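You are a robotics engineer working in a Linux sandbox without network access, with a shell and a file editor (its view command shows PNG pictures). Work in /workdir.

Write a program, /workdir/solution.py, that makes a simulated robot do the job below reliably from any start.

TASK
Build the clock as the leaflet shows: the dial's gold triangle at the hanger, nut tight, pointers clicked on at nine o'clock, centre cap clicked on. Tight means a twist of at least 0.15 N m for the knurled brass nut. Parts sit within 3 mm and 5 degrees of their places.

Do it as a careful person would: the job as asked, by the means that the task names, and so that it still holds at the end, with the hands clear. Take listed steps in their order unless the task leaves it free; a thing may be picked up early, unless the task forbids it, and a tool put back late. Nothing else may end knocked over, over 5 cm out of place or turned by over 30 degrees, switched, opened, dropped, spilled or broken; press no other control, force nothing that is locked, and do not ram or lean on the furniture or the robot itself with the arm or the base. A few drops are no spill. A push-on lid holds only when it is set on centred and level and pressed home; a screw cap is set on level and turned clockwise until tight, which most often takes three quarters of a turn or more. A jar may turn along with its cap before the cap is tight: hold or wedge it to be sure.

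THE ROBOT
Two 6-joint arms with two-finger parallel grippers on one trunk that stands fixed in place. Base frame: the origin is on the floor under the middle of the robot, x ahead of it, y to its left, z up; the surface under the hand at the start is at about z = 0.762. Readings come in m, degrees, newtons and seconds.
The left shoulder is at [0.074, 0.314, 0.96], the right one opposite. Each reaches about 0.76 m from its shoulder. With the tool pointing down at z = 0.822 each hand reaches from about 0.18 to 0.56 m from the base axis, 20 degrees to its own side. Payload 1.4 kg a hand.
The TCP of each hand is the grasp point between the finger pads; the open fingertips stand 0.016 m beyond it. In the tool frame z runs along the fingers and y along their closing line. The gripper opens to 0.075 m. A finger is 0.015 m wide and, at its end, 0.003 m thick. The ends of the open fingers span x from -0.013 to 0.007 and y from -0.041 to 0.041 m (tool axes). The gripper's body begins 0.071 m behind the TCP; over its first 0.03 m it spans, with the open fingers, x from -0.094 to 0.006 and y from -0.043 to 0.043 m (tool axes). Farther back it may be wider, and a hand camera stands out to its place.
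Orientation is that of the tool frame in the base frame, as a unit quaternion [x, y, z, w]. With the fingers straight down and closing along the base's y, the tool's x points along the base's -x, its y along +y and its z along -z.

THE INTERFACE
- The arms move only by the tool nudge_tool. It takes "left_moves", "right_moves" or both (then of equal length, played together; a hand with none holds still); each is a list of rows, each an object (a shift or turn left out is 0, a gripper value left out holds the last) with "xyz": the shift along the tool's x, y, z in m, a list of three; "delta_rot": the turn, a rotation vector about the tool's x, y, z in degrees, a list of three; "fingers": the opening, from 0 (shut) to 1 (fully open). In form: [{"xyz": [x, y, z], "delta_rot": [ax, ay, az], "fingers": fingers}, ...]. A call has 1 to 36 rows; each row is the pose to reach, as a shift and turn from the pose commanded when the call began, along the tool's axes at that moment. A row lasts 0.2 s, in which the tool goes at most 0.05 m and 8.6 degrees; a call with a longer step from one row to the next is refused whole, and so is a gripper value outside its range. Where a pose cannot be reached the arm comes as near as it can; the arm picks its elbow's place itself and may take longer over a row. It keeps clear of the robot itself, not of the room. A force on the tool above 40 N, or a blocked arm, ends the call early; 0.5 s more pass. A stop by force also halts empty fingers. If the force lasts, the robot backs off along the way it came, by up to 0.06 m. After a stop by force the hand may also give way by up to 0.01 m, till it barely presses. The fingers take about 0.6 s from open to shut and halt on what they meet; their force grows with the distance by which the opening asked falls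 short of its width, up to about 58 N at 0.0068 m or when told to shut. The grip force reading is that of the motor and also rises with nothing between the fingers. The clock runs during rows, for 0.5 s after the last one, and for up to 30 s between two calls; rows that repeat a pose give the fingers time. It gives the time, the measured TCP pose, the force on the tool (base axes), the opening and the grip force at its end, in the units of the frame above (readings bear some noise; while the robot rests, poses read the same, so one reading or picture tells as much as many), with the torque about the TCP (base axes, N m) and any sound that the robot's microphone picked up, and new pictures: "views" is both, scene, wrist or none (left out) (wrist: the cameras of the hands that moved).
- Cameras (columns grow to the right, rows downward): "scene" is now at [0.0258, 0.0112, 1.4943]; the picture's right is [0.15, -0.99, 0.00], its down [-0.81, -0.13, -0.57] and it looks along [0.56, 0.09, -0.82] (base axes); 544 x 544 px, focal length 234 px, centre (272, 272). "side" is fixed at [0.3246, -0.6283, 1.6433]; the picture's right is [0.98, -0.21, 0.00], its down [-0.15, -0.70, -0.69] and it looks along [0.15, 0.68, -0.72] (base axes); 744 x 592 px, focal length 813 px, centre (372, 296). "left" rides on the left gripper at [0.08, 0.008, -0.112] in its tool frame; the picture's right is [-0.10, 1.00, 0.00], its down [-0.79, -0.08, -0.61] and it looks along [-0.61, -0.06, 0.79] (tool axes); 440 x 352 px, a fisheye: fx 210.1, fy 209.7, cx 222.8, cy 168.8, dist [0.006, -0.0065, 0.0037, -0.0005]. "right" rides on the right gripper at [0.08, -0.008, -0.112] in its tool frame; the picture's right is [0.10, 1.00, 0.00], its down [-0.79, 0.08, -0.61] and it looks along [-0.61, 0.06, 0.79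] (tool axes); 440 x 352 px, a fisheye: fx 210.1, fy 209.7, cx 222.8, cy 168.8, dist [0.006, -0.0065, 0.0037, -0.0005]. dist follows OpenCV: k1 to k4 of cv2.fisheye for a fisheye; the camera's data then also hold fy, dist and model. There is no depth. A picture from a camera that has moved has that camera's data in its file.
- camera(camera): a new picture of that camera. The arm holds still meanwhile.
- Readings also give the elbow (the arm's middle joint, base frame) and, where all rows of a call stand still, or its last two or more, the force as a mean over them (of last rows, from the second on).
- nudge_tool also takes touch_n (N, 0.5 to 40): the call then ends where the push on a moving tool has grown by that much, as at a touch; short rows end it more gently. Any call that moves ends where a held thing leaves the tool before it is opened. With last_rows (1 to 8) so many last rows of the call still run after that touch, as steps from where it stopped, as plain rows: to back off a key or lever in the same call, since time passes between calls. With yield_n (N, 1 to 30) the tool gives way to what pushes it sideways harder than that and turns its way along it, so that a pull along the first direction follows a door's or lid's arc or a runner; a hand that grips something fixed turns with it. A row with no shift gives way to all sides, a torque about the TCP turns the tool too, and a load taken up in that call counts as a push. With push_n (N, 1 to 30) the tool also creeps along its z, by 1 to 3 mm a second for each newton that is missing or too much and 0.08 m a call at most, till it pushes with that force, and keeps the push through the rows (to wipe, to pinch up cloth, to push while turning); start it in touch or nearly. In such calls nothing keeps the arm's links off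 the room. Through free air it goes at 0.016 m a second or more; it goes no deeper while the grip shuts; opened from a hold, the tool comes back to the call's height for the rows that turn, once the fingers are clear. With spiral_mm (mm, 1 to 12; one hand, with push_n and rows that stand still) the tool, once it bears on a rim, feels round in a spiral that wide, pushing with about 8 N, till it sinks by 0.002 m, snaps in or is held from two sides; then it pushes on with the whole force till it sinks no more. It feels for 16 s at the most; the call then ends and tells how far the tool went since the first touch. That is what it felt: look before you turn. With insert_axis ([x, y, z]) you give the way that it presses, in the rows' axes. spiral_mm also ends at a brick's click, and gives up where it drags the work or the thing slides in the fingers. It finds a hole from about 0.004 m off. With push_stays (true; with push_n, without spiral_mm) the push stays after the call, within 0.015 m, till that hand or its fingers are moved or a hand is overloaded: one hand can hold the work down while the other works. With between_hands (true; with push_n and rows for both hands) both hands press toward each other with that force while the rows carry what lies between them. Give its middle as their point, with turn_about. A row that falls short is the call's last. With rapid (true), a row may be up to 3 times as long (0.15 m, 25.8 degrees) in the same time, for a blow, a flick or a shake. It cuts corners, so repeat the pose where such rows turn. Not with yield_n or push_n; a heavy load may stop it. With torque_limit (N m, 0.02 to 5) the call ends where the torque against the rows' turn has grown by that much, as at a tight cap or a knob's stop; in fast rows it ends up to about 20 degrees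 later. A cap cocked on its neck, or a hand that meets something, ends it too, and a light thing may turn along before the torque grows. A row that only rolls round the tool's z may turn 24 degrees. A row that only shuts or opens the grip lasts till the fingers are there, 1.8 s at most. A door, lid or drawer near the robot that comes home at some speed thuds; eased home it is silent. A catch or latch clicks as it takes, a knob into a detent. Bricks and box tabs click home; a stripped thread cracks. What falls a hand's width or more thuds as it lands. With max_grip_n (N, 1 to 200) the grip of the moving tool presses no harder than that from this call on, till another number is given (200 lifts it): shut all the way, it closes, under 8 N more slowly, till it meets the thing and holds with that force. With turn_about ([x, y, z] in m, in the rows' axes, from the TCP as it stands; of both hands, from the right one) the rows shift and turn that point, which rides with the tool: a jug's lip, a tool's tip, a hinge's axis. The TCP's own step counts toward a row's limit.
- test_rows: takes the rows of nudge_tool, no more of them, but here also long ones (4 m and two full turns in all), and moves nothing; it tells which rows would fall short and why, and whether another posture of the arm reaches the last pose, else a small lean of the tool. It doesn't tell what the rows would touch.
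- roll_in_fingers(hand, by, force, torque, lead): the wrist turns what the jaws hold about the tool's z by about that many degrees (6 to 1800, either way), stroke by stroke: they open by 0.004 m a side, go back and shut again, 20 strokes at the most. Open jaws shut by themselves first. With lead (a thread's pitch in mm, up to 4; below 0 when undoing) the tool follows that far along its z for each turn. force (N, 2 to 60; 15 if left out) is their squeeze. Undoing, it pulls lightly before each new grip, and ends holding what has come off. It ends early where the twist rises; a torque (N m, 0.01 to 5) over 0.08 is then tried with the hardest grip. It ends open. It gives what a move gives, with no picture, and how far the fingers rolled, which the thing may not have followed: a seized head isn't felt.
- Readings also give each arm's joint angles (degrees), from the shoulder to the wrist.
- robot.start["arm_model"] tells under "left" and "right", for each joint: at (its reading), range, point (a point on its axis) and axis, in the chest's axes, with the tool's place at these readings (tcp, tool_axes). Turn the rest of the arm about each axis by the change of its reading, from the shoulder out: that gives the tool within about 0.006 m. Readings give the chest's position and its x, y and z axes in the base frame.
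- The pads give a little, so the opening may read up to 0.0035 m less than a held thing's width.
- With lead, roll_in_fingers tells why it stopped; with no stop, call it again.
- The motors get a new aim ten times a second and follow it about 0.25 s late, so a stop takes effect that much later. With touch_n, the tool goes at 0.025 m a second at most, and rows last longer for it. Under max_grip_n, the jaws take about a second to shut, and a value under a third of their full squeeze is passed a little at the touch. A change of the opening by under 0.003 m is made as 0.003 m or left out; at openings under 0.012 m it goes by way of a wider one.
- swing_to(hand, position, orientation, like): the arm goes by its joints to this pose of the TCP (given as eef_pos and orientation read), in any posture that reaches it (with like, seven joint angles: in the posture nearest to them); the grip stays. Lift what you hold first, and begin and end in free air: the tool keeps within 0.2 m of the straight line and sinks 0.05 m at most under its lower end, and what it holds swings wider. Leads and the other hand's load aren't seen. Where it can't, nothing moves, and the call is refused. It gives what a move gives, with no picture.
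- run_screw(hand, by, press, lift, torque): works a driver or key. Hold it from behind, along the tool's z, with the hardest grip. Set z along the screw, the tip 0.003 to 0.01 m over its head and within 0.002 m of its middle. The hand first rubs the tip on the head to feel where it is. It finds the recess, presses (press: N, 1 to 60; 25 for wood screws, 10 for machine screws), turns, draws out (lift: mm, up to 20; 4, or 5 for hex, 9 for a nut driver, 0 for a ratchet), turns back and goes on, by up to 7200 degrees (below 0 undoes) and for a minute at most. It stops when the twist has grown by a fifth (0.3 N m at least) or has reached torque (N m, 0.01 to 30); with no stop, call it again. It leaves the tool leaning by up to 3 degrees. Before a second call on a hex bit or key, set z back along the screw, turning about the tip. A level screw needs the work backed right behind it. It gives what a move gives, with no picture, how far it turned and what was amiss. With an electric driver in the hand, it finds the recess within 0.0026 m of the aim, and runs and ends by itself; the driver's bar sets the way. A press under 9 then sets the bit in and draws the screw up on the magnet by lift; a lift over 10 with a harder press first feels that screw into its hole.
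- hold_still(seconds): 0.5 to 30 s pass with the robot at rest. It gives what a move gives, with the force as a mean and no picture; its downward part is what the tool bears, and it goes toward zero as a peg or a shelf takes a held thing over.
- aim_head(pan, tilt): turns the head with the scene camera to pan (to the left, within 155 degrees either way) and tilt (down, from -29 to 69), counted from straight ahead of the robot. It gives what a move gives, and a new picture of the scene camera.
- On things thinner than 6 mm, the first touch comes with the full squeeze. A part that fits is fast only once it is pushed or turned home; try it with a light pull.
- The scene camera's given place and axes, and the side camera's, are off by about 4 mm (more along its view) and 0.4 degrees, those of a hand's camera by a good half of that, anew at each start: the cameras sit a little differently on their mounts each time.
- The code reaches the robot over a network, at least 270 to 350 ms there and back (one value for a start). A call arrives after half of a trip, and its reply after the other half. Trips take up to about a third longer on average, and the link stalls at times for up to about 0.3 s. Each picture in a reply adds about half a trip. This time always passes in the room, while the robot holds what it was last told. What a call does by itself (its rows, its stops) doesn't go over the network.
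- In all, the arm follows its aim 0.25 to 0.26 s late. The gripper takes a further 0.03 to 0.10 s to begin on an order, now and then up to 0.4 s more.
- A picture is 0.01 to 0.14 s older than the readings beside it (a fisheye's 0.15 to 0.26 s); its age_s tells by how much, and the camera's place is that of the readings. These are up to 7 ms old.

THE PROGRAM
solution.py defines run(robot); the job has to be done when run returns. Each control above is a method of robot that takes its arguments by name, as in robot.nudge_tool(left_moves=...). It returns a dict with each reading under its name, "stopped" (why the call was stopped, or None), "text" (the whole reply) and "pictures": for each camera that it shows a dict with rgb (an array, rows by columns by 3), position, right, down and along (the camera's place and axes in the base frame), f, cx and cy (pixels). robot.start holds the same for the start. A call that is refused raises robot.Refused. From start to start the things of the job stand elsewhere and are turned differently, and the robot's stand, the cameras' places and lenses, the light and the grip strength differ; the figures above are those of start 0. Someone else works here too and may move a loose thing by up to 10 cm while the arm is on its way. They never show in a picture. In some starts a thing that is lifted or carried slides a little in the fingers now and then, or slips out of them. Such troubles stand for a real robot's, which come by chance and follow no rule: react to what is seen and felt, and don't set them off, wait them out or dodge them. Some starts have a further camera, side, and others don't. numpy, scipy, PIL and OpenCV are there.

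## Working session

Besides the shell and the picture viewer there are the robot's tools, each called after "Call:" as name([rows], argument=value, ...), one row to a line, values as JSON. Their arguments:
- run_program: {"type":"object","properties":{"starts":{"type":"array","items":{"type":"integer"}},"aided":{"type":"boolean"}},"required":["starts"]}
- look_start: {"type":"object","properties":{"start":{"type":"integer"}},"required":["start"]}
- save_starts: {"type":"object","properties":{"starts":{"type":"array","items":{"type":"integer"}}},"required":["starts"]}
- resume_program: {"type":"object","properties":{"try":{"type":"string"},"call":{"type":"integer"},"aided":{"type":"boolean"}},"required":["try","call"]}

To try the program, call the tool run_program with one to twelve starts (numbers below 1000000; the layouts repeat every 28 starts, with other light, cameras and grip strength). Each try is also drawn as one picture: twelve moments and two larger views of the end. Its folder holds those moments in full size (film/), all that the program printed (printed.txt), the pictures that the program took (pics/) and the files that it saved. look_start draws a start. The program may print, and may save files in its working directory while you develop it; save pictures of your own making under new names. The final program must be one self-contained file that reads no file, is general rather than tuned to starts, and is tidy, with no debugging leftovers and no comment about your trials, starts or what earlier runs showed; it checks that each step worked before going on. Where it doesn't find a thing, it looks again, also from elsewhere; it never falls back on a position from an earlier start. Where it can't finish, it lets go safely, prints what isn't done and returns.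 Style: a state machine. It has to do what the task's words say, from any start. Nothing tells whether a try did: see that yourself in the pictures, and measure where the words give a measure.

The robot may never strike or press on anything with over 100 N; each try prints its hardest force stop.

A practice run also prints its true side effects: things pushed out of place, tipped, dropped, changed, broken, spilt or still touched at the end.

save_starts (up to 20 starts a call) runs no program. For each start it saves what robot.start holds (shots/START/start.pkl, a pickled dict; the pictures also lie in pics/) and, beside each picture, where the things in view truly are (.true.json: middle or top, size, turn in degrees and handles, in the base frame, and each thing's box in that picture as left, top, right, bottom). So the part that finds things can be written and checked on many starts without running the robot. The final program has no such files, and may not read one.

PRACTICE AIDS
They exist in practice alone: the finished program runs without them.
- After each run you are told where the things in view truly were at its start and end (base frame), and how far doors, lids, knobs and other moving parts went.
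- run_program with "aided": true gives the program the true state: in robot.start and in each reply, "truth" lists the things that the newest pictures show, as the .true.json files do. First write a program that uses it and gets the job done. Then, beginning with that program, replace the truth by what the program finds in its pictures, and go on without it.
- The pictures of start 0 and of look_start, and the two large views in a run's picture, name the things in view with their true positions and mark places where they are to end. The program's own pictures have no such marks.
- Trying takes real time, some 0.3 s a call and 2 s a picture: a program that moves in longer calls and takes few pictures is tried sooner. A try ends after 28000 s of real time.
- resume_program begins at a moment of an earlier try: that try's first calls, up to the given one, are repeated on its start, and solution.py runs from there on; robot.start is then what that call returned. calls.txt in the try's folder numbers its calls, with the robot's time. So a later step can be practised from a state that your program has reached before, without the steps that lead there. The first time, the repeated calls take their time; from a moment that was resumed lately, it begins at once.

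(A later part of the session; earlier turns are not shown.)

Call:
run_program(starts=[112,113,114,115,116,117,118,119,120,121,122,123], aided=false)

```text
start 112: the program ran to its end; ended at 1365 s after 869 calls; force stops 0; side effects: none; picture: runs/040_start112/film.png
truly, at the start (base frame, m): black rubber spacer middle [0.555, 0.325, 0.759], turned -104.0 degrees; poured clock dial middle [0.547, 0.461, 0.797], turned -34.0 degrees; brass washer middle [0.463, 0.348, 0.758], turned -104.0 degrees; knurled brass nut middle [0.583, -0.049, 0.761], turned -92.0 degrees; short hour pointer middle [0.579, -0.172, 0.76], turned -92.0 degrees; long minute pointer middle [0.491, -0.152, 0.76], turned -92.0 degrees; brass centre cap middle [0.488, -0.046, 0.762], turned -92.0 degrees; gold bottle lid middle [0.293, -0.501, 0.778], turned to 0.0 degrees (shut 0.0, open 150.0); gold bottle cap middle [0.293, -0.511, 0.778], turned 2.0 degrees; berry bottle lid middle [0.193, -0.505, 0.778], turned to 0.0 degrees (shut 0.0, open 150.0); berry bottle cap middle [0.194, -0.515, 0.778], turned 6.0 degrees; gold paint bottle middle [0.295, -0.555, 0.778], turned 2.0 degrees; copper jar cap middle [0.14, -0.514, 0.787], turned 2.0 degrees; berry paint bottle middle [0.199, -0.558, 0.778], turned 6.0 degrees; copper paint jar middle [0.142, -0.558, 0.787], turned 2.0 degrees; gold stir stick middle [0.261, -0.669, 0.831], turned -83.0 degrees
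truly, at the end (base frame, m): black rubber spacer middle [0.53, 0.16, 0.82], turned -126.0 degrees; poured clock dial middle [0.531, 0.159, 0.825], turned -91.0 degrees; brass washer middle [0.53, 0.16, 0.829], turned -130.0 degrees; knurled brass nut middle [0.53, 0.16, 0.833], turned -82.0 degrees; short hour pointer middle [0.531, 0.178, 0.843], turned -91.0 degrees; long minute pointer middle [0.558, 0.159, 0.851], turned -90.0 degrees; brass centre cap middle [0.53, 0.16, 0.861], turned -70.0 degrees; gold bottle lid middle [0.293, -0.501, 0.778], turned to 0.0 degrees (shut 0.0, open 150.0); gold bottle cap middle [0.293, -0.511, 0.778], turned 2.0 degrees; berry bottle lid middle [0.193, -0.505, 0.778], turned to 0.0 degrees (shut 0.0, open 150.0); berry bottle cap middle [0.194, -0.515, 0.778], turned 6.0 degrees; gold paint bottle middle [0.295, -0.555, 0.778], turned 2.0 degrees; copper jar cap middle [0.14, -0.514, 0.787], turned 2.0 degrees; berry paint bottle middle [0.199, -0.558, 0.778], turned 6.0 degrees; copper paint jar middle [0.142, -0.558, 0.787], turned 2.0 degrees; gold stir stick middle [0.261, -0.669, 0.831], turned -83.0 degrees
truly, parts that move: gold bottle lid turns from 0 (shut) to 150 (open) degrees: 0 at the start, 0 to 0 on the way, 0 at the end; berry bottle lid turns from 0 (shut) to 150 (open) degrees: 0 at the start, 0 to 0 on the way, 0 at the end; teal bottle lid turns from 0 (shut) to 150 (open) degrees: 0 at the start, 0 to 0 on the way, 0 at the end; medium pump slides from 0 (shut) to 18 (open) mm: -0 at the start, -0 to -0 on the way, -0 at the end
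spacer: done
dial: done
washer: done
nut: done
hour pointer: done
minute pointer: done
cap: done
The clock is built.

start 113: the program ran to its end; ended at 1555 s after 1055 calls; force stops 0; side effects: none; picture: runs/040_start113/film.png
truly, at the start (base frame, m): black rubber spacer middle [0.561, 0.167, 0.759], turned -103.0 degrees; poured clock dial middle [0.552, 0.303, 0.797], turned -33.0 degrees; brass washer middle [0.469, 0.189, 0.758], turned -103.0 degrees; knurled brass nut middle [0.592, -0.217, 0.761], turned -85.0 degrees; short hour pointer middle [0.602, -0.34, 0.76], turned -85.0 degrees; long minute pointer middle [0.513, -0.329, 0.76], turned -85.0 degrees; brass centre cap middle [0.498, -0.225, 0.762], turned -85.0 degrees; gold bottle lid middle [0.293, -0.701, 0.778], turned to 0.0 degrees (shut 0.0, open 150.0); berry bottle lid middle [0.193, -0.705, 0.778], turned to 0.0 degrees (shut 0.0, open 150.0); gold bottle cap middle [0.293, -0.711, 0.778], turned 2.0 degrees; berry bottle cap middle [0.194, -0.715, 0.778], turned 6.0 degrees; copper jar cap middle [0.14, -0.714, 0.787], turned 2.0 degrees; violet bottle lid middle [0.089, -0.705, 0.778], turned to 0.0 degrees (shut 0.0, open 150.0); violet bottle cap middle [0.09, -0.715, 0.778], turned 4.0 degrees; gold paint bottle middle [0.295, -0.755, 0.778], turned 2.0 degrees; berry paint bottle middle [0.199, -0.758, 0.778], turned 6.0 degrees
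truly, at the end (base frame, m): black rubber spacer middle [0.531, -0.04, 0.82], turned -119.0 degrees; poured clock dial middle [0.53, -0.04, 0.825], turned -90.0 degrees; brass washer middle [0.53, -0.04, 0.829], turned -128.0 degrees; knurled brass nut middle [0.53, -0.04, 0.833], turned -72.0 degrees; short hour pointer middle [0.53, -0.022, 0.843], turned -90.0 degrees; long minute pointer middle [0.558, -0.04, 0.851], turned -91.0 degrees; brass centre cap middle [0.53, -0.04, 0.861], turned -67.0 degrees; gold bottle lid middle [0.293, -0.701, 0.778], turned to 0.0 degrees (shut 0.0, open 150.0); gold bottle cap middle [0.293, -0.711, 0.778], turned 2.0 degrees; berry bottle lid middle [0.193, -0.705, 0.778], turned to 0.0 degrees (shut 0.0, open 150.0); berry bottle cap middle [0.194, -0.715, 0.778], turned 6.0 degrees; copper jar cap middle [0.14, -0.714, 0.787], turned 2.0 degrees; clean stir stick middle [0.577, -0.593, 0.839], turned -69.0 degrees; gold paint bottle middle [0.295, -0.755, 0.778], turned 2.0 degrees; violet bottle lid middle [0.089, -0.705, 0.778], turned to 0.0 degrees (shut 0.0, open 150.0); violet bottle cap middle [0.09, -0.715, 0.778], turned 4.0 degrees
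truly, parts that move: gold bottle lid turns from 0 (shut) to 150 (open) degrees: 0 at the start, 0 to 0 on the way, 0 at the end; berry bottle lid turns from 0 (shut) to 150 (open) degrees: 0 at the start, 0 to 0 on the way, 0 at the end; violet bottle lid turns from 0 (shut) to 150 (open) degrees: 0 at the start, 0 to 0 on the way, 0 at the end; medium pump slides from 0 (shut) to 18 (open) mm: -0 at the start, -0 to -0 on the way, -0 at the end
spacer: done
dial: done
washer: done
nut: done
hour pointer: done
minute pointer: done
cap: done
The clock is built.

start 114: the program ran to its end; ended at 1454 s after 968 calls; force stops 0; side effects: none; picture: runs/040_start114/film.png
truly, at the start (base frame, m): black rubber spacer middle [0.569, 0.214, 0.759], turned -96.0 degrees; poured clock dial middle [0.542, 0.347, 0.797], turned -26.0 degrees; brass washer middle [0.474, 0.223, 0.758], turned -96.0 degrees; knurled brass nut middle [0.6, -0.179, 0.761], turned -91.0 degrees; short hour pointer middle [0.598, -0.302, 0.76], turned -91.0 degrees; long minute pointer middle [0.51, -0.282, 0.76], turned -91.0 degrees; brass centre cap middle [0.505, -0.177, 0.762], turned -91.0 degrees; gold bottle lid middle [0.293, -0.651, 0.778], turned to 0.0 degrees (shut 0.0, open 150.0); gold bottle cap middle [0.293, -0.661, 0.778], turned 2.0 degrees; berry bottle lid middle [0.193, -0.655, 0.778], turned to 0.0 degrees (shut 0.0, open 150.0); berry bottle cap middle [0.194, -0.665, 0.778], turned 6.0 degrees; copper jar cap middle [0.14, -0.664, 0.787], turned 2.0 degrees; gold paint bottle middle [0.295, -0.705, 0.778], turned 2.0 degrees; violet bottle lid middle [0.089, -0.655, 0.778], turned to 0.0 degrees (shut 0.0, open 150.0); berry paint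 bottle middle [0.199, -0.708, 0.778], turned 6.0 degrees; violet bottle cap middle [0.09, -0.665, 0.778], turned 4.0 degrees
truly, at the end (base frame, m): black rubber spacer middle [0.531, 0.01, 0.82], turned -119.0 degrees; poured clock dial middle [0.531, 0.01, 0.825], turned -90.0 degrees; brass washer middle [0.53, 0.01, 0.829], turned -122.0 degrees; knurled brass nut middle [0.53, 0.01, 0.833], turned -81.0 degrees; short hour pointer middle [0.53, 0.028, 0.843], turned -88.0 degrees; long minute pointer middle [0.558, 0.01, 0.851], turned -90.0 degrees; brass centre cap middle [0.53, 0.01, 0.861], turned -73.0 degrees; gold bottle lid middle [0.293, -0.651, 0.778], turned to 0.0 degrees (shut 0.0, open 150.0); gold bottle cap middle [0.293, -0.661, 0.778], turned 2.0 degrees; berry bottle lid middle [0.193, -0.655, 0.778], turned to 0.0 degrees (shut 0.0, open 150.0); berry bottle cap middle [0.194, -0.665, 0.778], turned 6.0 degrees; copper jar cap middle [0.14, -0.664, 0.787], turned 2.0 degrees; gold paint bottle middle [0.295, -0.705, 0.778], turned 2.0 degrees; violet bottle lid middle [0.089, -0.655, 0.778], turned to 0.0 degrees (shut 0.0, open 150.0); berry paint bottle middle [0.199, -0.708, 0.778], turned 6.0 degrees; violet bottle cap middle [0.09, -0.665, 0.778], turned 4.0 degrees
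truly, parts that move: gold bottle lid turns from 0 (shut) to 150 (open) degrees: 0 at the start, 0 to 0 on the way, 0 at the end; berry bottle lid turns from 0 (shut) to 150 (open) degrees: 0 at the start, 0 to 0 on the way, 0 at the end; violet bottle lid turns from 0 (shut) to 150 (open) degrees: 0 at the start, 0 to 0 on the way, 0 at the end; medium pump slides from 0 (shut) to 18 (open) mm: -0 at the start, -0 to -0 on the way, -0 at the end
spacer: done
dial: done
washer: done
nut: done
hour pointer: done
minute pointer: done
cap: done
The clock is built.

start 115: the program ran to its end; ended at 1695 s after 1148 calls; force stops 0; side effects: none; picture: runs/040_start115/film.png
truly, at the start (base frame, m): black rubber spacer middle [0.559, 0.249, 0.759], turned -98.0 degrees; poured clock dial middle [0.537, 0.383, 0.797], turned -28.0 degrees; brass washer middle [0.465, 0.262, 0.758], turned -98.0 degrees; knurled brass nut middle [0.588, -0.121, 0.761], turned -87.0 degrees; short hour pointer middle [0.595, -0.244, 0.76], turned -87.0 degrees; long minute pointer middle [0.506, -0.231, 0.76], turned -87.0 degrees; brass centre cap middle [0.494, -0.127, 0.762], turned -87.0 degrees; gold bottle lid middle [0.293, -0.601, 0.778], turned to 0.0 degrees (shut 0.0, open 150.0); gold bottle cap middle [0.293, -0.611, 0.778], turned 2.0 degrees; berry bottle lid middle [0.193, -0.605, 0.778], turned to 0.0 degrees (shut 0.0, open 150.0); berry bottle cap middle [0.194, -0.615, 0.778], turned 6.0 degrees; copper jar cap middle [0.14, -0.614, 0.787], turned 2.0 degrees; gold paint bottle middle [0.295, -0.655, 0.778], turned 2.0 degrees; berry paint bottle middle [0.199, -0.658, 0.778], turned 6.0 degrees; violet bottle lid middle [0.089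, -0.605, 0.778], turned to 0.0 degrees (shut 0.0, open 150.0); violet bottle cap middle [0.09, -0.615, 0.778], turned 4.0 degrees
truly, at the end (base frame, m): black rubber spacer middle [0.529, 0.06, 0.82], turned -122.0 degrees; poured clock dial middle [0.53, 0.06, 0.825], turned -92.0 degrees; brass washer middle [0.53, 0.06, 0.829], turned -123.0 degrees; knurled brass nut middle [0.53, 0.06, 0.833], turned -81.0 degrees; short hour pointer middle [0.53, 0.078, 0.843], turned -91.0 degrees; long minute pointer middle [0.557, 0.06, 0.851], turned -90.0 degrees; brass centre cap middle [0.53, 0.06, 0.861], turned -71.0 degrees; gold bottle lid middle [0.293, -0.601, 0.778], turned to 0.0 degrees (shut 0.0, open 150.0); gold bottle cap middle [0.293, -0.611, 0.778], turned 2.0 degrees; berry bottle lid middle [0.193, -0.605, 0.778], turned to 0.0 degrees (shut 0.0, open 150.0); berry bottle cap middle [0.194, -0.615, 0.778], turned 6.0 degrees; copper jar cap middle [0.14, -0.614, 0.787], turned 2.0 degrees; gold paint bottle middle [0.295, -0.655, 0.778], turned 2.0 degrees; berry paint bottle middle [0.199, -0.658, 0.778], turned 6.0 degrees; violet bottle lid middle [0.089, -0.605, 0.778], turned to 0.0 degrees (shut 0.0, open 150.0); copper paint jar middle [0.142, -0.658, 0.787], turned 2.0 degrees
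truly, parts that move: gold bottle lid turns from 0 (shut) to 150 (open) degrees: 0 at the start, 0 to 0 on the way, 0 at the end; berry bottle lid turns from 0 (shut) to 150 (open) degrees: 0 at the start, 0 to 0 on the way, 0 at the end; violet bottle lid turns from 0 (shut) to 150 (open) degrees: 0 at the start, 0 to 0 on the way, 0 at the end; medium pump slides from 0 (shut) to 18 (open) mm: -0 at the start, -0 to -0 on the way, -0 at the end
spacer: done
dial: done
washer: done
nut: done
hour pointer: done
minute pointer: done
cap: done
The clock is built.

start 116: the program ran to its end; ended at 1817 s after 1290 calls; force stops 0; side effects: none; picture: runs/040_start116/film.png
truly, at the start (base frame, m): black rubber spacer middle [0.601, 0.278, 0.759], turned -68.0 degrees; poured clock dial middle [0.516, 0.384, 0.797], turned 2.0 degrees; brass washer middle [0.513, 0.242, 0.758], turned -68.0 degrees; knurled brass nut middle [0.588, -0.144, 0.761], turned -99.0 degrees; short hour pointer middle [0.568, -0.265, 0.76], turned -99.0 degrees; long minute pointer middle [0.484, -0.233, 0.76], turned -99.0 degrees; brass centre cap middle [0.494, -0.128, 0.762], turned -99.0 degrees; gold bottle lid middle [0.293, -0.601, 0.778], turned to 0.0 degrees (shut 0.0, open 150.0); gold bottle cap middle [0.293, -0.611, 0.778], turned 2.0 degrees; berry bottle lid middle [0.193, -0.605, 0.778], turned to 0.0 degrees (shut 0.0, open 150.0); berry bottle cap middle [0.194, -0.615, 0.778], turned 6.0 degrees; copper jar cap middle [0.14, -0.614, 0.787], turned 2.0 degrees; gold paint bottle middle [0.295, -0.655, 0.778], turned 2.0 degrees; berry paint bottle middle [0.199, -0.658, 0.778], turned 6.0 degrees; violet bottle lid middle [0.089, -0.605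, 0.778], turned to 0.0 degrees (shut 0.0, open 150.0); copper paint jar middle [0.142, -0.658, 0.787], turned 2.0 degrees
truly, at the end (base frame, m): black rubber spacer middle [0.53, 0.06, 0.82], turned -97.0 degrees; poured clock dial middle [0.531, 0.06, 0.825], turned -90.0 degrees; brass washer middle [0.53, 0.06, 0.829], turned -91.0 degrees; knurled brass nut middle [0.53, 0.06, 0.833], turned -87.0 degrees; short hour pointer middle [0.531, 0.078, 0.843], turned -91.0 degrees; long minute pointer middle [0.558, 0.06, 0.851], turned -89.0 degrees; brass centre cap middle [0.53, 0.06, 0.861], turned -84.0 degrees; gold bottle lid middle [0.293, -0.601, 0.778], turned to 0.0 degrees (shut 0.0, open 150.0); berry bottle lid middle [0.193, -0.605, 0.778], turned to 0.0 degrees (shut 0.0, open 150.0); gold bottle cap middle [0.293, -0.611, 0.778], turned 2.0 degrees; berry bottle cap middle [0.194, -0.615, 0.778], turned 6.0 degrees; copper jar cap middle [0.14, -0.614, 0.787], turned 2.0 degrees; berry paint bottle middle [0.199, -0.658, 0.778], turned 6.0 degrees; violet bottle lid middle [0.089, -0.605, 0.778], turned to 0.0 degrees (shut 0.0, open 150.0); gold paint bottle middle [0.295, -0.655, 0.778], turned 2.0 degrees; violet bottle cap middle [0.09, -0.615, 0.778], turned 4.0 degrees
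truly, parts that move: gold bottle lid turns from 0 (shut) to 150 (open) degrees: 0 at the start, 0 to 0 on the way, 0 at the end; berry bottle lid turns from 0 (shut) to 150 (open) degrees: 0 at the start, 0 to 0 on the way, 0 at the end; violet bottle lid turns from 0 (shut) to 150 (open) degrees: 0 at the start, 0 to 0 on the way, 0 at the end; teal bottle lid turns from 0 (shut) to 150 (open) degrees: 0 at the start, 0 to 0 on the way, 0 at the end; medium pump slides from 0 (shut) to 18 (open) mm: -0 at the start, -0 to -0 on the way, -0 at the end
spacer: done
dial: done
washer: done
nut: done
hour pointer: done
minute pointer: it does not go down the shaft
minute pointer: done
cap: done
The clock is built.

start 117: the program ran to its end; ended at 1513 s after 960 calls; force stops 0; side effects: none; picture: runs/040_start117/film.png
truly, at the start (base frame, m): black rubber spacer middle [0.568, 0.238, 0.759], turned -98.0 degrees; poured clock dial middle [0.546, 0.372, 0.797], turned -28.0 degrees; brass washer middle [0.474, 0.251, 0.758], turned -98.0 degrees; knurled brass nut middle [0.574, -0.105, 0.761], turned -82.0 degrees; short hour pointer middle [0.59, -0.227, 0.76], turned -82.0 degrees; long minute pointer middle [0.5, -0.221, 0.76], turned -82.0 degrees; brass centre cap middle [0.48, -0.117, 0.762], turned -82.0 degrees; gold bottle lid middle [0.293, -0.601, 0.778], turned to 0.0 degrees (shut 0.0, open 150.0); gold bottle cap middle [0.293, -0.611, 0.778], turned 2.0 degrees; berry bottle lid middle [0.193, -0.605, 0.778], turned to 0.0 degrees (shut 0.0, open 150.0); berry bottle cap middle [0.194, -0.615, 0.778], turned 6.0 degrees; copper jar cap middle [0.14, -0.614, 0.787], turned 2.0 degrees; gold paint bottle middle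 [0.295, -0.655, 0.778], turned 2.0 degrees; berry paint bottle middle [0.199, -0.658, 0.778], turned 6.0 degrees; violet bottle lid middle [0.089, -0.605, 0.778], turned to 0.0 degrees (shut 0.0, open 150.0); copper paint jar middle [0.142, -0.658, 0.787], turned 2.0 degrees
truly, at the end (base frame, m): black rubber spacer middle [0.53, 0.06, 0.82], turned -122.0 degrees; poured clock dial middle [0.531, 0.06, 0.825], turned -91.0 degrees; brass washer middle [0.53, 0.06, 0.829], turned -120.0 degrees; knurled brass nut middle [0.53, 0.06, 0.833], turned -76.0 degrees; short hour pointer middle [0.53, 0.078, 0.843], turned -90.0 degrees; long minute pointer middle [0.558, 0.06, 0.851], turned -90.0 degrees; brass centre cap middle [0.53, 0.06, 0.861], turned -58.0 degrees; gold bottle lid middle [0.293, -0.601, 0.778], turned to 0.0 degrees (shut 0.0, open 150.0); gold bottle cap middle [0.293, -0.611, 0.778], turned 2.0 degrees; berry bottle lid middle [0.193, -0.605, 0.778], turned to 0.0 degrees (shut 0.0, open 150.0); berry bottle cap middle [0.194, -0.615, 0.778], turned 6.0 degrees; copper jar cap middle [0.14, -0.614, 0.787], turned 2.0 degrees; gold paint bottle middle [0.295, -0.655, 0.778], turned 2.0 degrees; berry paint bottle middle [0.199, -0.658, 0.778], turned 6.0 degrees; violet bottle lid middle [0.089, -0.605, 0.778], turned to 0.0 degrees (shut 0.0, open 150.0); violet bottle cap middle [0.09, -0.615, 0.778], turned 4.0 degrees
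truly, parts that move: gold bottle lid turns from 0 (shut) to 150 (open) degrees: 0 at the start, 0 to 0 on the way, 0 at the end; berry bottle lid turns from 0 (shut) to 150 (open) degrees: 0 at the start, 0 to 0 on the way, 0 at the end; violet bottle lid turns from 0 (shut) to 150 (open) degrees: 0 at the start, 0 to 0 on the way, 0 at the end; medium pump slides from 0 (shut) to 18 (open) mm: -0 at the start, -0 to -0 on the way, -0 at the end
spacer: done
dial: done
washer: done
nut: done
hour pointer: done
minute pointer: done
cap: done
The clock is built.

start 118: the program ran to its end; ended at 1651 s after 1065 calls; force stops 0; side effects: none; picture: runs/040_start118/film.png
truly, at the start (base frame, m): black rubber spacer middle [0.572, 0.233, 0.759], turned -100.0 degrees; poured clock dial middle [0.554, 0.368, 0.797], turned -30.0 degrees; brass washer middle [0.478, 0.249, 0.758], turned -100.0 degrees; knurled brass nut middle [0.588, -0.136, 0.761], turned -98.0 degrees; short hour pointer middle [0.571, -0.258, 0.76], turned -98.0 degrees; long minute pointer middle [0.486, -0.227, 0.76], turned -98.0 degrees; brass centre cap middle [0.494, -0.122, 0.762], turned -98.0 degrees; gold bottle lid middle [0.293, -0.601, 0.778], turned to 0.0 degrees (shut 0.0, open 150.0); gold bottle cap middle [0.293, -0.611, 0.778], turned 2.0 degrees; berry bottle lid middle [0.193, -0.605, 0.778], turned to 0.0 degrees (shut 0.0, open 150.0); berry bottle cap middle [0.194, -0.615, 0.778], turned 6.0 degrees; copper jar cap middle [0.14, -0.614, 0.787], turned 2.0 degrees; gold paint bottle middle [0.295, -0.655, 0.778], turned 2.0 degrees; berry paint bottle middle [0.199, -0.658, 0.778], turned 6.0 degrees; violet bottle lid middle [0.089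, -0.605, 0.778], turned to 0.0 degrees (shut 0.0, open 150.0); copper paint jar middle [0.142, -0.658, 0.787], turned 2.0 degrees
truly, at the end (base frame, m): black rubber spacer middle [0.53, 0.061, 0.82], turned -121.0 degrees; poured clock dial middle [0.531, 0.06, 0.825], turned -92.0 degrees; brass washer middle [0.53, 0.06, 0.829], turned -124.0 degrees; knurled brass nut middle [0.53, 0.06, 0.833], turned -58.0 degrees; short hour pointer middle [0.53, 0.078, 0.843], turned -91.0 degrees; long minute pointer middle [0.558, 0.061, 0.851], turned -89.0 degrees; brass centre cap middle [0.534, -0.028, 0.745], turned -132.0 degrees; gold bottle lid middle [0.293, -0.601, 0.778], turned to 0.0 degrees (shut 0.0, open 150.0); gold bottle cap middle [0.293, -0.611, 0.778], turned 2.0 degrees; berry bottle lid middle [0.193, -0.605, 0.778], turned to 0.0 degrees (shut 0.0, open 150.0); berry bottle cap middle [0.194, -0.615, 0.778], turned 6.0 degrees; copper jar cap middle [0.14, -0.614, 0.787], turned 2.0 degrees; gold paint bottle middle [0.295, -0.655, 0.778], turned 2.0 degrees; berry paint bottle middle [0.199, -0.658, 0.778], turned 6.0 degrees; violet bottle lid middle [0.089, -0.605, 0.778], turned to 0.0 degrees (shut 0.0, open 150.0); copper paint jar middle [0.142, -0.658, 0.787], turned 2.0 degrees
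truly, parts that move: gold bottle lid turns from 0 (shut) to 150 (open) degrees: 0 at the start, 0 to 0 on the way, 0 at the end; berry bottle lid turns from 0 (shut) to 150 (open) degrees: 0 at the start, 0 to 0 on the way, 0 at the end; violet bottle lid turns from 0 (shut) to 150 (open) degrees: 0 at the start, 0 to 0 on the way, 0 at the end; medium pump slides from 0 (shut) to 18 (open) mm: -0 at the start, -0 to -0 on the way, -0 at the end
spacer: done
dial: done
washer: done
nut: stopped in row 11 (right hand): the held thing left the tool; the commanded pose is now the measured one
nut: done
hour pointer: done
minute pointer: done
cap: stopped in row 7 (right hand): the held thing left the tool; the commanded pose is now the measured one
cap: it cannot be found
cap: it cannot be found
cap: it cannot be found
cap: it cannot be found
cap: it cannot be found
Not done: the cap is not fitted.

start 119: the program ran to its end; ended at 2088 s after 1535 calls; force stops 0; side effects: none; picture: runs/040_start119/film.png
truly, at the start (base frame, m): black rubber spacer middle [0.577, 0.246, 0.759], turned -85.0 degrees; poured clock dial middle [0.525, 0.371, 0.797], turned -15.0 degrees; brass washer middle [0.483, 0.237, 0.758], turned -85.0 degrees; knurled brass nut middle [0.6, -0.108, 0.761], turned -95.0 degrees; short hour pointer middle [0.591, -0.231, 0.76], turned -95.0 degrees; long minute pointer middle [0.504, -0.206, 0.76], turned -95.0 degrees; brass centre cap middle [0.506, -0.1, 0.762], turned -95.0 degrees; gold bottle lid middle [0.293, -0.601, 0.778], turned to 0.0 degrees (shut 0.0, open 150.0); gold bottle cap middle [0.293, -0.611, 0.778], turned 2.0 degrees; berry bottle lid middle [0.193, -0.605, 0.778], turned to 0.0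 degrees (shut 0.0, open 150.0); berry bottle cap middle [0.194, -0.615, 0.778], turned 6.0 degrees; copper jar cap middle [0.14, -0.614, 0.787], turned 2.0 degrees; gold paint bottle middle [0.295, -0.655, 0.778], turned 2.0 degrees; clock movement middle [0.565, 0.06, 0.831], turned -90.0 degrees; berry paint bottle middle [0.199, -0.658, 0.778], turned 6.0 degrees; violet bottle lid middle [0.089, -0.605, 0.778], turned to 0.0 degrees (shut 0.0, open 150.0)
truly, at the end (base frame, m): black rubber spacer middle [0.53, 0.06, 0.82], turned -109.0 degrees; poured clock dial middle [0.531, 0.06, 0.825], turned -90.0 degrees; brass washer middle [0.53, 0.06, 0.829], turned -108.0 degrees; knurled brass nut middle [0.53, 0.06, 0.833], turned -82.0 degrees; short hour pointer middle [0.53, 0.078, 0.843], turned -90.0 degrees; long minute pointer middle [0.558, 0.06, 0.851], turned -90.0 degrees; brass centre cap middle [0.53, 0.06, 0.861], turned -82.0 degrees; gold bottle lid middle [0.293, -0.601, 0.778], turned to 0.0 degrees (shut 0.0, open 150.0); berry bottle lid middle [0.193, -0.605, 0.778], turned to 0.0 degrees (shut 0.0, open 150.0); gold bottle cap middle [0.293, -0.611, 0.778], turned 2.0 degrees; berry bottle cap middle [0.194, -0.615, 0.778], turned 6.0 degrees; copper jar cap middle [0.14, -0.614, 0.787], turned 2.0 degrees; gold paint bottle middle [0.295, -0.655, 0.778], turned 2.0 degrees; berry paint bottle middle [0.199, -0.658, 0.778], turned 6.0 degrees; violet bottle lid middle [0.089, -0.605, 0.778], turned to 0.0 degrees (shut 0.0, open 150.0); violet bottle cap middle [0.09, -0.615, 0.778], turned 4.0 degrees
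truly, parts that move: gold bottle lid turns from 0 (shut) to 150 (open) degrees: 0 at the start, 0 to 0 on the way, 0 at the end; berry bottle lid turns from 0 (shut) to 150 (open) degrees: 0 at the start, 0 to 0 on the way, 0 at the end; violet bottle lid turns from 0 (shut) to 150 (open) degrees: 0 at the start, 0 to 0 on the way, 0 at the end; teal bottle lid turns from 0 (shut) to 150 (open) degrees: 0 at the start, 0 to 0 on the way, 0 at the end; medium pump slides from 0 (shut) to 18 (open) mm: -0 at the start, -0 to -0 on the way, -0 at the end
spacer: done
dial: done
washer: done
nut: done
hour pointer: done
minute pointer: done
cap: done
The clock is built.

start 120: the program ran to its end; ended at 1389 s after 900 calls; force stops 0; side effects: none; picture: runs/040_start120/film.png
truly, at the start (base frame, m): black rubber spacer middle [0.576, 0.269, 0.759], turned -94.0 degrees; poured clock dial middle [0.544, 0.401, 0.797], turned -24.0 degrees; brass washer middle [0.481, 0.275, 0.758], turned -94.0 degrees; knurled brass nut middle [0.573, -0.062, 0.761], turned -88.0 degrees; short hour pointer middle [0.576, -0.185, 0.76], turned -88.0 degrees; long minute pointer middle [0.487, -0.169, 0.76], turned -88.0 degrees; brass centre cap middle [0.478, -0.064, 0.762], turned -88.0 degrees; gold bottle lid middle [0.293, -0.551, 0.778], turned to 0.0 degrees (shut 0.0, open 150.0); gold bottle cap middle [0.293, -0.561, 0.778], turned 2.0 degrees; berry bottle lid middle [0.193, -0.555, 0.778], turned to 0.0 degrees (shut 0.0, open 150.0); berry bottle cap middle [0.194, -0.565, 0.778], turned 6.0 degrees; gold paint bottle middle [0.295, -0.605, 0.778], turned 2.0 degrees; copper jar cap middle [0.14, -0.564, 0.787], turned 2.0 degrees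; berry paint bottle middle [0.199, -0.608, 0.778], turned 6.0 degrees; copper paint jar middle [0.142, -0.608, 0.787], turned 2.0 degrees; violet bottle lid middle [0.089, -0.555, 0.778], turned to 0.0 degrees (shut 0.0, open 150.0)
truly, at the end (base frame, m): black rubber spacer middle [0.53, 0.11, 0.82], turned -119.0 degrees; poured clock dial middle [0.531, 0.109, 0.825], turned -91.0 degrees; brass washer middle [0.531, 0.109, 0.829], turned -117.0 degrees; knurled brass nut middle [0.53, 0.11, 0.833], turned -85.0 degrees; short hour pointer middle [0.531, 0.128, 0.843], turned -91.0 degrees; long minute pointer middle [0.558, 0.11, 0.851], turned -89.0 degrees; brass centre cap middle [0.53, 0.11, 0.861], turned -70.0 degrees; gold bottle lid middle [0.293, -0.551, 0.778], turned to 0.0 degrees (shut 0.0, open 150.0); gold bottle cap middle [0.293, -0.561, 0.778], turned 2.0 degrees; berry bottle lid middle [0.193, -0.555, 0.778], turned to 0.0 degrees (shut 0.0, open 150.0); berry bottle cap middle [0.194, -0.565, 0.778], turned 6.0 degrees; copper jar cap middle [0.14, -0.564, 0.787], turned 2.0 degrees; gold paint bottle middle [0.295, -0.605, 0.778], turned 2.0 degrees; berry paint bottle middle [0.199, -0.608, 0.778], turned 6.0 degrees; copper paint jar middle [0.142, -0.608, 0.787], turned 2.0 degrees; violet bottle lid middle [0.089, -0.555, 0.778], turned to 0.0 degrees (shut 0.0, open 150.0)
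truly, parts that move: gold bottle lid turns from 0 (shut) to 150 (open) degrees: 0 at the start, 0 to 0 on the way, 0 at the end; berry bottle lid turns from 0 (shut) to 150 (open) degrees: 0 at the start, 0 to 0 on the way, 0 at the end; violet bottle lid turns from 0 (shut) to 150 (open) degrees: 0 at the start, 0 to 0 on the way, 0 at the end; medium pump slides from 0 (shut) to 18 (open) mm: -0 at the start, -0 to -0 on the way, -0 at the end
spacer: done
dial: done
washer: done
nut: done
hour pointer: done
minute pointer: done
cap: done
The clock is built.

start 121: the program ran to its end; ended at 1464 s after 974 calls; force stops 0; side effects: none; picture: runs/040_start121/film.png
truly, at the start (base frame, m): black rubber spacer middle [0.597, 0.148, 0.759], turned -87.0 degrees; poured clock dial middle [0.55, 0.275, 0.797], turned -17.0 degrees; brass washer middle [0.502, 0.143, 0.758], turned -87.0 degrees; knurled brass nut middle [0.583, -0.258, 0.761], turned -92.0 degrees; short hour pointer middle [0.58, -0.381, 0.76], turned -92.0 degrees; long minute pointer middle [0.492, -0.36, 0.76], turned -92.0 degrees; brass centre cap middle [0.488, -0.255, 0.762], turned -92.0 degrees; gold bottle lid middle [0.293, -0.701, 0.778], turned to 0.0 degrees (shut 0.0, open 150.0); berry bottle lid middle [0.193, -0.705, 0.778], turned to 0.0 degrees (shut 0.0, open 150.0); gold bottle cap middle [0.293, -0.711, 0.778], turned 2.0 degrees; berry bottle cap middle [0.194, -0.715, 0.778], turned 6.0 degrees; copper jar cap middle [0.14, -0.714, 0.787], turned 2.0 degrees; violet bottle lid middle [0.089, -0.705, 0.778], turned to 0.0 degrees (shut 0.0, open 150.0); violet bottle cap middle [0.09, -0.715, 0.778], turned 4.0 degrees; berry paint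 bottle middle [0.199, -0.758, 0.778], turned 6.0 degrees; gold paint bottle middle [0.295, -0.755, 0.778], turned 2.0 degrees
truly, at the end (base frame, m): black rubber spacer middle [0.53, -0.039, 0.82], turned -110.0 degrees; poured clock dial middle [0.531, -0.04, 0.825], turned -91.0 degrees; brass washer middle [0.531, -0.04, 0.829], turned -106.0 degrees; knurled brass nut middle [0.53, -0.04, 0.833], turned -79.0 degrees; short hour pointer middle [0.531, -0.022, 0.843], turned -91.0 degrees; long minute pointer middle [0.558, -0.039, 0.851], turned -89.0 degrees; brass centre cap middle [0.53, -0.04, 0.861], turned -69.0 degrees; gold bottle lid middle [0.293, -0.701, 0.778], turned to 0.0 degrees (shut 0.0, open 150.0); berry bottle lid middle [0.193, -0.705, 0.778], turned to 0.0 degrees (shut 0.0, open 150.0); gold bottle cap middle [0.293, -0.711, 0.778], turned 2.0 degrees; berry bottle cap middle [0.194, -0.715, 0.778], turned 6.0 degrees; copper jar cap middle [0.14, -0.714, 0.787], turned 2.0 degrees; violet bottle lid middle [0.089, -0.705, 0.778], turned to 0.0 degrees (shut 0.0, open 150.0); violet bottle cap middle [0.09, -0.715, 0.778], turned 4.0 degrees; gold paint bottle middle [0.295, -0.755, 0.778], turned 2.0 degrees; berry paint bottle middle [0.199, -0.758, 0.778], turned 6.0 degrees
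truly, parts that move: gold bottle lid turns from 0 (shut) to 150 (open) degrees: 0 at the start, 0 to 0 on the way, 0 at the end; berry bottle lid turns from 0 (shut) to 150 (open) degrees: 0 at the start, 0 to 0 on the way, 0 at the end; violet bottle lid turns from 0 (shut) to 150 (open) degrees: 0 at the start, 0 to 0 on the way, 0 at the end; medium pump slides from 0 (shut) to 18 (open) mm: -0 at the start, -0 to -0 on the way, -0 at the end
spacer: done
dial: done
washer: done
nut: done
hour pointer: done
minute pointer: done
cap: done
The clock is built.

start 122: the program ran to its end; ended at 1409 s after 890 calls; force stops 0; side effects: none; picture: runs/040_start122/film.png
truly, at the start (base frame, m): black rubber spacer middle [0.594, 0.265, 0.759], turned -89.0 degrees; poured clock dial middle [0.551, 0.394, 0.797], turned -19.0 degrees; brass washer middle [0.499, 0.262, 0.758], turned -89.0 degrees; knurled brass nut middle [0.58, -0.135, 0.761], turned -88.0 degrees; short hour pointer middle [0.585, -0.258, 0.76], turned -88.0 degrees; long minute pointer middle [0.496, -0.244, 0.76], turned -88.0 degrees; brass centre cap middle [0.485, -0.139, 0.762], turned -88.0 degrees; gold bottle lid middle [0.293, -0.601, 0.778], turned to 0.0 degrees (shut 0.0, open 150.0); gold bottle cap middle [0.293, -0.611, 0.778], turned 2.0 degrees; berry bottle lid middle [0.193, -0.605, 0.778], turned to 0.0 degrees (shut 0.0, open 150.0); berry bottle cap middle [0.194, -0.615, 0.778], turned 6.0 degrees; copper jar cap middle [0.14, -0.614, 0.787], turned 2.0 degrees; gold paint bottle middle [0.295, -0.655, 0.778], turned 2.0 degrees; berry paint bottle middle [0.199, -0.658, 0.778], turned 6.0 degrees; violet bottle lid middle [0.089, -0.605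, 0.778], turned to 0.0 degrees (shut 0.0, open 150.0); copper paint jar middle [0.142, -0.658, 0.787], turned 2.0 degrees
truly, at the end (base frame, m): black rubber spacer middle [0.53, 0.06, 0.82], turned -116.0 degrees; poured clock dial middle [0.53, 0.059, 0.825], turned -90.0 degrees; brass washer middle [0.53, 0.059, 0.829], turned -122.0 degrees; knurled brass nut middle [0.53, 0.06, 0.833], turned -79.0 degrees; short hour pointer middle [0.53, 0.078, 0.843], turned -90.0 degrees; long minute pointer middle [0.558, 0.06, 0.851], turned -89.0 degrees; brass centre cap middle [0.53, 0.06, 0.861], turned -68.0 degrees; gold bottle lid middle [0.293, -0.601, 0.778], turned to 0.0 degrees (shut 0.0, open 150.0); berry bottle lid middle [0.193, -0.605, 0.778], turned to 0.0 degrees (shut 0.0, open 150.0); gold bottle cap middle [0.293, -0.611, 0.778], turned 2.0 degrees; berry bottle cap middle [0.194, -0.615, 0.778], turned 6.0 degrees; copper jar cap middle [0.14, -0.614, 0.787], turned 2.0 degrees; gold paint bottle middle [0.295, -0.655, 0.778], turned 2.0 degrees; berry paint bottle middle [0.199, -0.658, 0.778], turned 6.0 degrees; violet bottle lid middle [0.089, -0.605, 0.778], turned to 0.0 degrees (shut 0.0, open 150.0); violet bottle cap middle [0.09, -0.615, 0.778], turned 4.0 degrees
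truly, parts that move: gold bottle lid turns from 0 (shut) to 150 (open) degrees: 0 at the start, 0 to 0 on the way, 0 at the end; berry bottle lid turns from 0 (shut) to 150 (open) degrees: 0 at the start, 0 to 0 on the way, 0 at the end; violet bottle lid turns from 0 (shut) to 150 (open) degrees: 0 at the start, 0 to 0 on the way, 0 at the end; medium pump slides from 0 (shut) to 18 (open) mm: -0 at the start, -0 to -0 on the way, -0 at the end
spacer: done
dial: done
washer: done
nut: done
hour pointer: done
minute pointer: done
cap: done
The clock is built.

start 123: the program ran to its end; ended at 1694 s after 967 calls; force stops 0; side effects: none; picture: runs/040_start123/film.png
truly, at the start (base frame, m): black rubber spacer middle [0.564, 0.262, 0.759], turned -94.0 degrees; poured clock dial middle [0.534, 0.394, 0.797], turned -24.0 degrees; brass washer middle [0.469, 0.269, 0.758], turned -94.0 degrees; knurled brass nut middle [0.572, -0.134, 0.761], turned -87.0 degrees; short hour pointer middle [0.578, -0.257, 0.76], turned -87.0 degrees; long minute pointer middle [0.489, -0.243, 0.76], turned -87.0 degrees; brass centre cap middle [0.478, -0.138, 0.762], turned -87.0 degrees; gold bottle lid middle [0.293, -0.601, 0.778], turned to 0.0 degrees (shut 0.0, open 150.0); gold bottle cap middle [0.293, -0.611, 0.778], turned 2.0 degrees; berry bottle lid middle [0.193, -0.605, 0.778], turned to 0.0 degrees (shut 0.0, open 150.0); berry bottle cap middle [0.194, -0.615, 0.778], turned 6.0 degrees; copper jar cap middle [0.14, -0.614, 0.787], turned 2.0 degrees; gold paint bottle middle [0.295, -0.655, 0.778], turned 2.0 degrees; berry paint bottle middle [0.199, -0.658, 0.778], turned 6.0 degrees; violet bottle lid middle [0.089,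 -0.605, 0.778], turned to 0.0 degrees (shut 0.0, open 150.0); copper paint jar middle [0.142, -0.658, 0.787], turned 2.0 degrees
truly, at the end (base frame, m): black rubber spacer middle [0.53, 0.06, 0.82], turned -121.0 degrees; poured clock dial middle [0.53, 0.06, 0.825], turned -92.0 degrees; brass washer middle [0.529, 0.06, 0.829], turned -123.0 degrees; knurled brass nut middle [0.53, 0.06, 0.833], turned -82.0 degrees; short hour pointer middle [0.605, -0.261, 0.756], turned 151.0 degrees; long minute pointer middle [0.488, -0.246, 0.76], turned -86.0 degrees; brass centre cap middle [0.474, -0.142, 0.762], turned -88.0 degrees; gold bottle lid middle [0.293, -0.601, 0.778], turned to 0.0 degrees (shut 0.0, open 150.0); berry bottle lid middle [0.193, -0.605, 0.778], turned to 0.0 degrees (shut 0.0, open 150.0); gold bottle cap middle [0.293, -0.611, 0.778], turned 2.0 degrees; berry bottle cap middle [0.194, -0.615, 0.778], turned 6.0 degrees; copper jar cap middle [0.14, -0.614, 0.787], turned 2.0 degrees; gold paint bottle middle [0.295, -0.655, 0.778], turned 2.0 degrees; berry paint bottle middle [0.199, -0.658, 0.778], turned 6.0 degrees; violet bottle lid middle [0.089, -0.605, 0.778], turned to 0.0 degrees (shut 0.0, open 150.0); violet bottle cap middle [0.09, -0.615, 0.778], turned 4.0 degrees
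truly, parts that move: gold bottle lid turns from 0 (shut) to 150 (open) degrees: 0 at the start, 0 to 0 on the way, 0 at the end; berry bottle lid turns from 0 (shut) to 150 (open) degrees: 0 at the start, 0 to 0 on the way, 0 at the end; violet bottle lid turns from 0 (shut) to 150 (open) degrees: 0 at the start, 0 to 0 on the way, 0 at the end; teal bottle lid turns from 0 (shut) to 150 (open) degrees: 0 at the start, 0 to 0 on the way, 0 at the end; medium pump slides from 0 (shut) to 18 (open) mm: -0 at the start, -0 to -0 on the way, -0 at the end
spacer: done
dial: done
washer: done
nut: done
hour pointer: stopped in row 10 (right hand): the held thing left the tool; the commanded pose is now the measured one
hour pointer: it does not show on the clock
hour pointer: it does not show on the pointer board
hour pointer: it cannot be found
hour pointer: it does not show on the pointer board
hour pointer: the right hand does not settle in its place
Not done: the hour pointer is not fitted; the minute pointer is not fitted; the cap is not fitted.
```

```bash
cd /workdir; ls runs/040_start118 runs/040_start118/film; ls runs/040_start118/pics | tail -40; tail -90 runs/040_start118/calls.txt | tr '\n' ';'
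```

```text
runs/040_start118:
calls.txt
film
film.png
pics
printed.txt
solution.py

runs/040_start118/film:
00_0s.png
01_46s.png
02_94s.png
03_176s.png
04_277s.png
05_420s.png
06_608s.png
07_759s.png
08_940s.png
09_1224s.png
10_1431s.png
11_1651s.png
958_right.json
958_right.png
960_right.json
960_right.png
962_right.json
962_right.png
964_right.json
964_right.png
973_scene.json
973_scene.png
975_right.json
975_right.png
976_right.json
976_right.png
978_right.json
978_right.png
979_right.json
979_right.png
983_left.json
983_left.png
984_left.json
984_left.png
987_right.json
987_right.png
988_right.json
988_right.png
990_right.json
990_right.png
991_right.json
991_right.png
993_right.json
993_right.png
994_right.json
994_right.png
996_right.json
996_right.png
997_right.json
997_right.png
999_right.json
999_right.png
976 1488.5 s camera;977 1489.1 s camera;978 1491.3 s nudge_tool;979 1491.6 s camera;980 1492.1 s camera;981 1496.5 s nudge_tool;982 1501.5 s nudge_tool;983 1501.8 s camera;984 1502.3 s camera;985 1507.4 s nudge_tool;986 1511.6 s nudge_tool;987 1511.9 s camera;988 1512.4 s camera;989 1515.9 s nudge_tool;990 1516.2 s camera;991 1516.7 s camera;992 1520.3 s nudge_tool;993 1520.6 s camera;994 1521.1 s camera;995 1524.4 s nudge_tool;996 1524.7 s camera;997 1525.3 s camera;998 1528.7 s nudge_tool;999 1529.0 s camera;1000 1529.5 s camera;1001 1533.1 s nudge_tool;1002 1533.4 s camera;1003 1533.8 s camera;1004 1535.3 s nudge_tool;1005 1536.7 s nudge_tool;1006 1538.1 s nudge_tool;1007 1543.1 s nudge_tool;1008 1544.4 s aim_head;1009 1549.0 s nudge_tool;1010 1549.2 s camera;1011 1549.8 s camera;1012 1552.0 s nudge_tool;1013 1552.3 s camera;1014 1552.8 s camera;1015 1557.2 s nudge_tool;1016 1562.2 s nudge_tool;1017 1562.5 s camera;1018 1563.0 s camera;1019 1568.2 s nudge_tool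;1020 1572.5 s nudge_tool;1021 1572.7 s camera;1022 1573.2 s camera;1023 1576.6 s nudge_tool;1024 1576.9 s camera;1025 1577.5 s camera;1026 1580.9 s nudge_tool;1027 1581.2 s camera;1028 1581.7 s camera;1029 1585.3 s nudge_tool;1030 1585.6 s camera;1031 1586.0 s camera;1032 1587.5 s nudge_tool;1033 1588.9 s nudge_tool;1034 1590.3 s nudge_tool;1035 1595.1 s nudge_tool;1036 1596.3 s aim_head;1037 1601.1 s nudge_tool;1038 1601.4 s camera;1039 1601.9 s camera;1040 1604.3 s nudge_tool;1041 1604.6 s camera;1042 1605.1 s camera;1043 1609.8 s nudge_tool;1044 1614.5 s nudge_tool;1045 1614.8 s camera;1046 1615.4 s camera;1047 1620.4 s nudge_tool;1048 1624.6 s nudge_tool;1049 1624.9 s camera;1050 1625.4 s camera;1051 1629.0 s nudge_tool;1052 1629.3 s camera;1053 1629.8 s camera;1054 1633.1 s nudge_tool;1055 1633.4 s camera;1056 1634.0 s camera;1057 1637.5 s nudge_tool;1058 1637.7 s camera;1059 1638.3 s camera;1060 1641.8 s nudge_tool;1061 1642.1 s camera;1062 1642.6 s camera;1063 1644.3 s nudge_tool;1064 1645.7 s nudge_tool;1065 1650.7 s nudge_tool;
```

View /workdir/runs/040_start118/film.png

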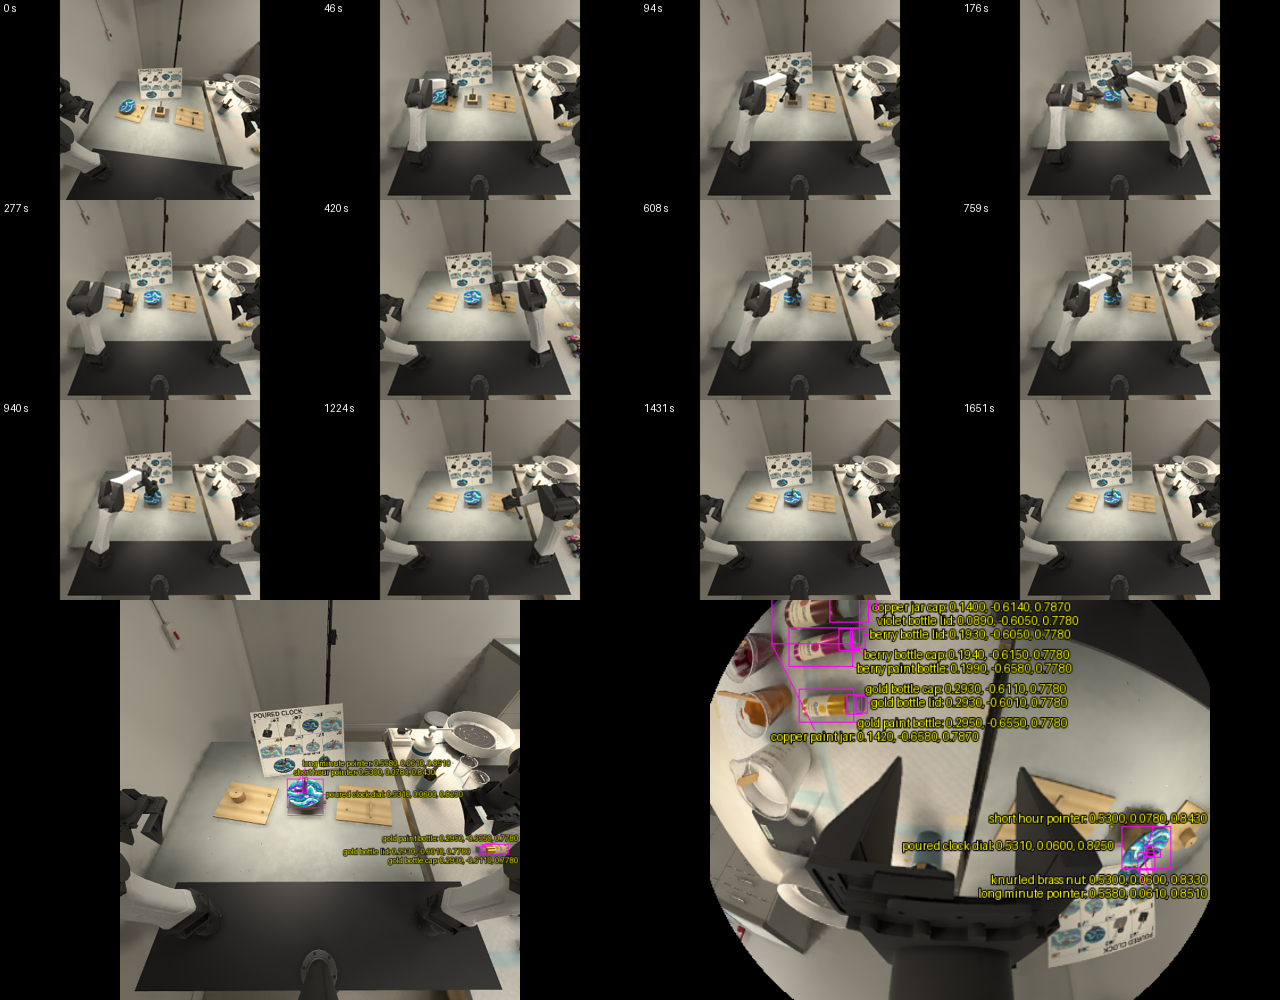

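```bash
cd /workdir; cat crop.py | head -30; grep -n "" runs/040_start118/calls.txt | sed -n 930,976p | awk -F: '{print $2}' | tr '\n' ';'; ls runs/040_start118/pics | grep png | sort -n | tail -62 | tr '\n' ' '; cat runs/040_start118/pics/976_right.json
```

```text
"""crop.py run cols scale x0,y0,x1,y1 calls... -> v/m.png"""
import sys,off,cv2,numpy as np
run,cols,s,box=sys.argv[1],int(sys.argv[2]),float(sys.argv[3]),sys.argv[4]; ims=[]
for c in sys.argv[5:]:
    r=run
    if ':' in c: r,c=c.split(':'); r=run.split('_')[0]+'_start'+r
    im=off.raw(r,int(c))['rgb']
    if box!='-': x0,y0,x1,y1=map(int,box.split(',')); im=im[y0:y1,x0:x1]
    im=cv2.resize(im[::-1,::-1],None,fx=s,fy=s,interpolation=cv2.INTER_CUBIC); cv2.putText(im,c,(3,14),0,.5,(255,255,0),1); ims.append(im)
while len(ims)%cols: ims.append(ims[0]*0)
cv2.imwrite('v/m.png',np.vstack([np.hstack(ims[i:i+cols]) for i in range(0,len(ims),cols)])[:,:,::-1])
930 1407.4 s nudge_tool;931 1407.7 s camera;932 1408.2 s camera;933 1411.7 s nudge_tool;934 1412.0 s camera;935 1412.5 s camera;936 1415.9 s nudge_tool;937 1416.1 s camera;938 1416.6 s camera;939 1420.0 s nudge_tool;940 1420.3 s camera;941 1420.8 s camera;942 1422.2 s nudge_tool;943 1423.6 s nudge_tool;944 1425.0 s nudge_tool;945 1429.8 s nudge_tool;946 1431.1 s aim_head;947 1435.8 s nudge_tool;948 1436.1 s camera;949 1436.6 s camera;950 1438.9 s nudge_tool;951 1439.1 s camera;952 1439.7 s camera;953 1444.3 s nudge_tool;954 1449.1 s nudge_tool;955 1449.4 s camera;956 1449.9 s camera;957 1455.0 s nudge_tool;958 1459.4 s nudge_tool;959 1459.7 s camera;960 1460.2 s camera;961 1463.6 s nudge_tool;962 1463.8 s camera;963 1464.4 s camera;964 1467.8 s nudge_tool;965 1468.1 s camera;966 1468.6 s camera;967 1472.2 s nudge_tool;968 1472.5 s camera;969 1473.0 s camera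;970 1474.4 s nudge_tool;971 1475.8 s nudge_tool;972 1477.2 s nudge_tool;973 1482.2 s nudge_tool;974 1483.5 s aim_head;975 1488.3 s nudge_tool;976 1488.5 s camera;1014_right.png 1017_left.png 1018_left.png 1021_right.png 1022_right.png 1024_right.png 1025_right.png 1027_right.png 1028_right.png 1030_right.png 1031_right.png 1036_scene.png 1038_right.png 1039_right.png 1041_right.png 1042_right.png 1045_left.png 1046_left.png 1049_right.png 1050_right.png 1052_right.png 1053_right.png 1055_right.png 1056_right.png 1058_right.png 1059_right.png 1061_right.png 1062_right.png 1064_right.png 1065_right.png 1070_scene.png 1072_right.png 1073_right.png 1075_right.png 1076_right.png 1079_left.png 1080_left.png 1083_right.png 1084_right.png 1086_right.png 1087_right.png 1089_right.png 1090_right.png 1092_right.png 1093_right.png 1098_scene.png 1100_right.png 1101_right.png 1103_right.png 1104_right.png 1107_left.png 1108_left.png 1111_right.png 1112_right.png 1114_right.png 1115_right.png 1117_right.png 1118_right.png 1120_right.png 1121_right.png 1123_right.png 1124_right.png {"position": [0.2927, -0.1937, 0.9748], "right": [-0.3723, 0.9276, -0.0323], "down": [0.3733, 0.1815, 0.9098], "along": [0.8497, 0.3267, -0.4139], "f": 210.1, "cx": 222.8, "cy": 168.8, "fy": 209.7, "dist": [0.006, -0.0065, 0.0037, -0.0005], "model": "fisheye", "age_s": 0.185}
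```

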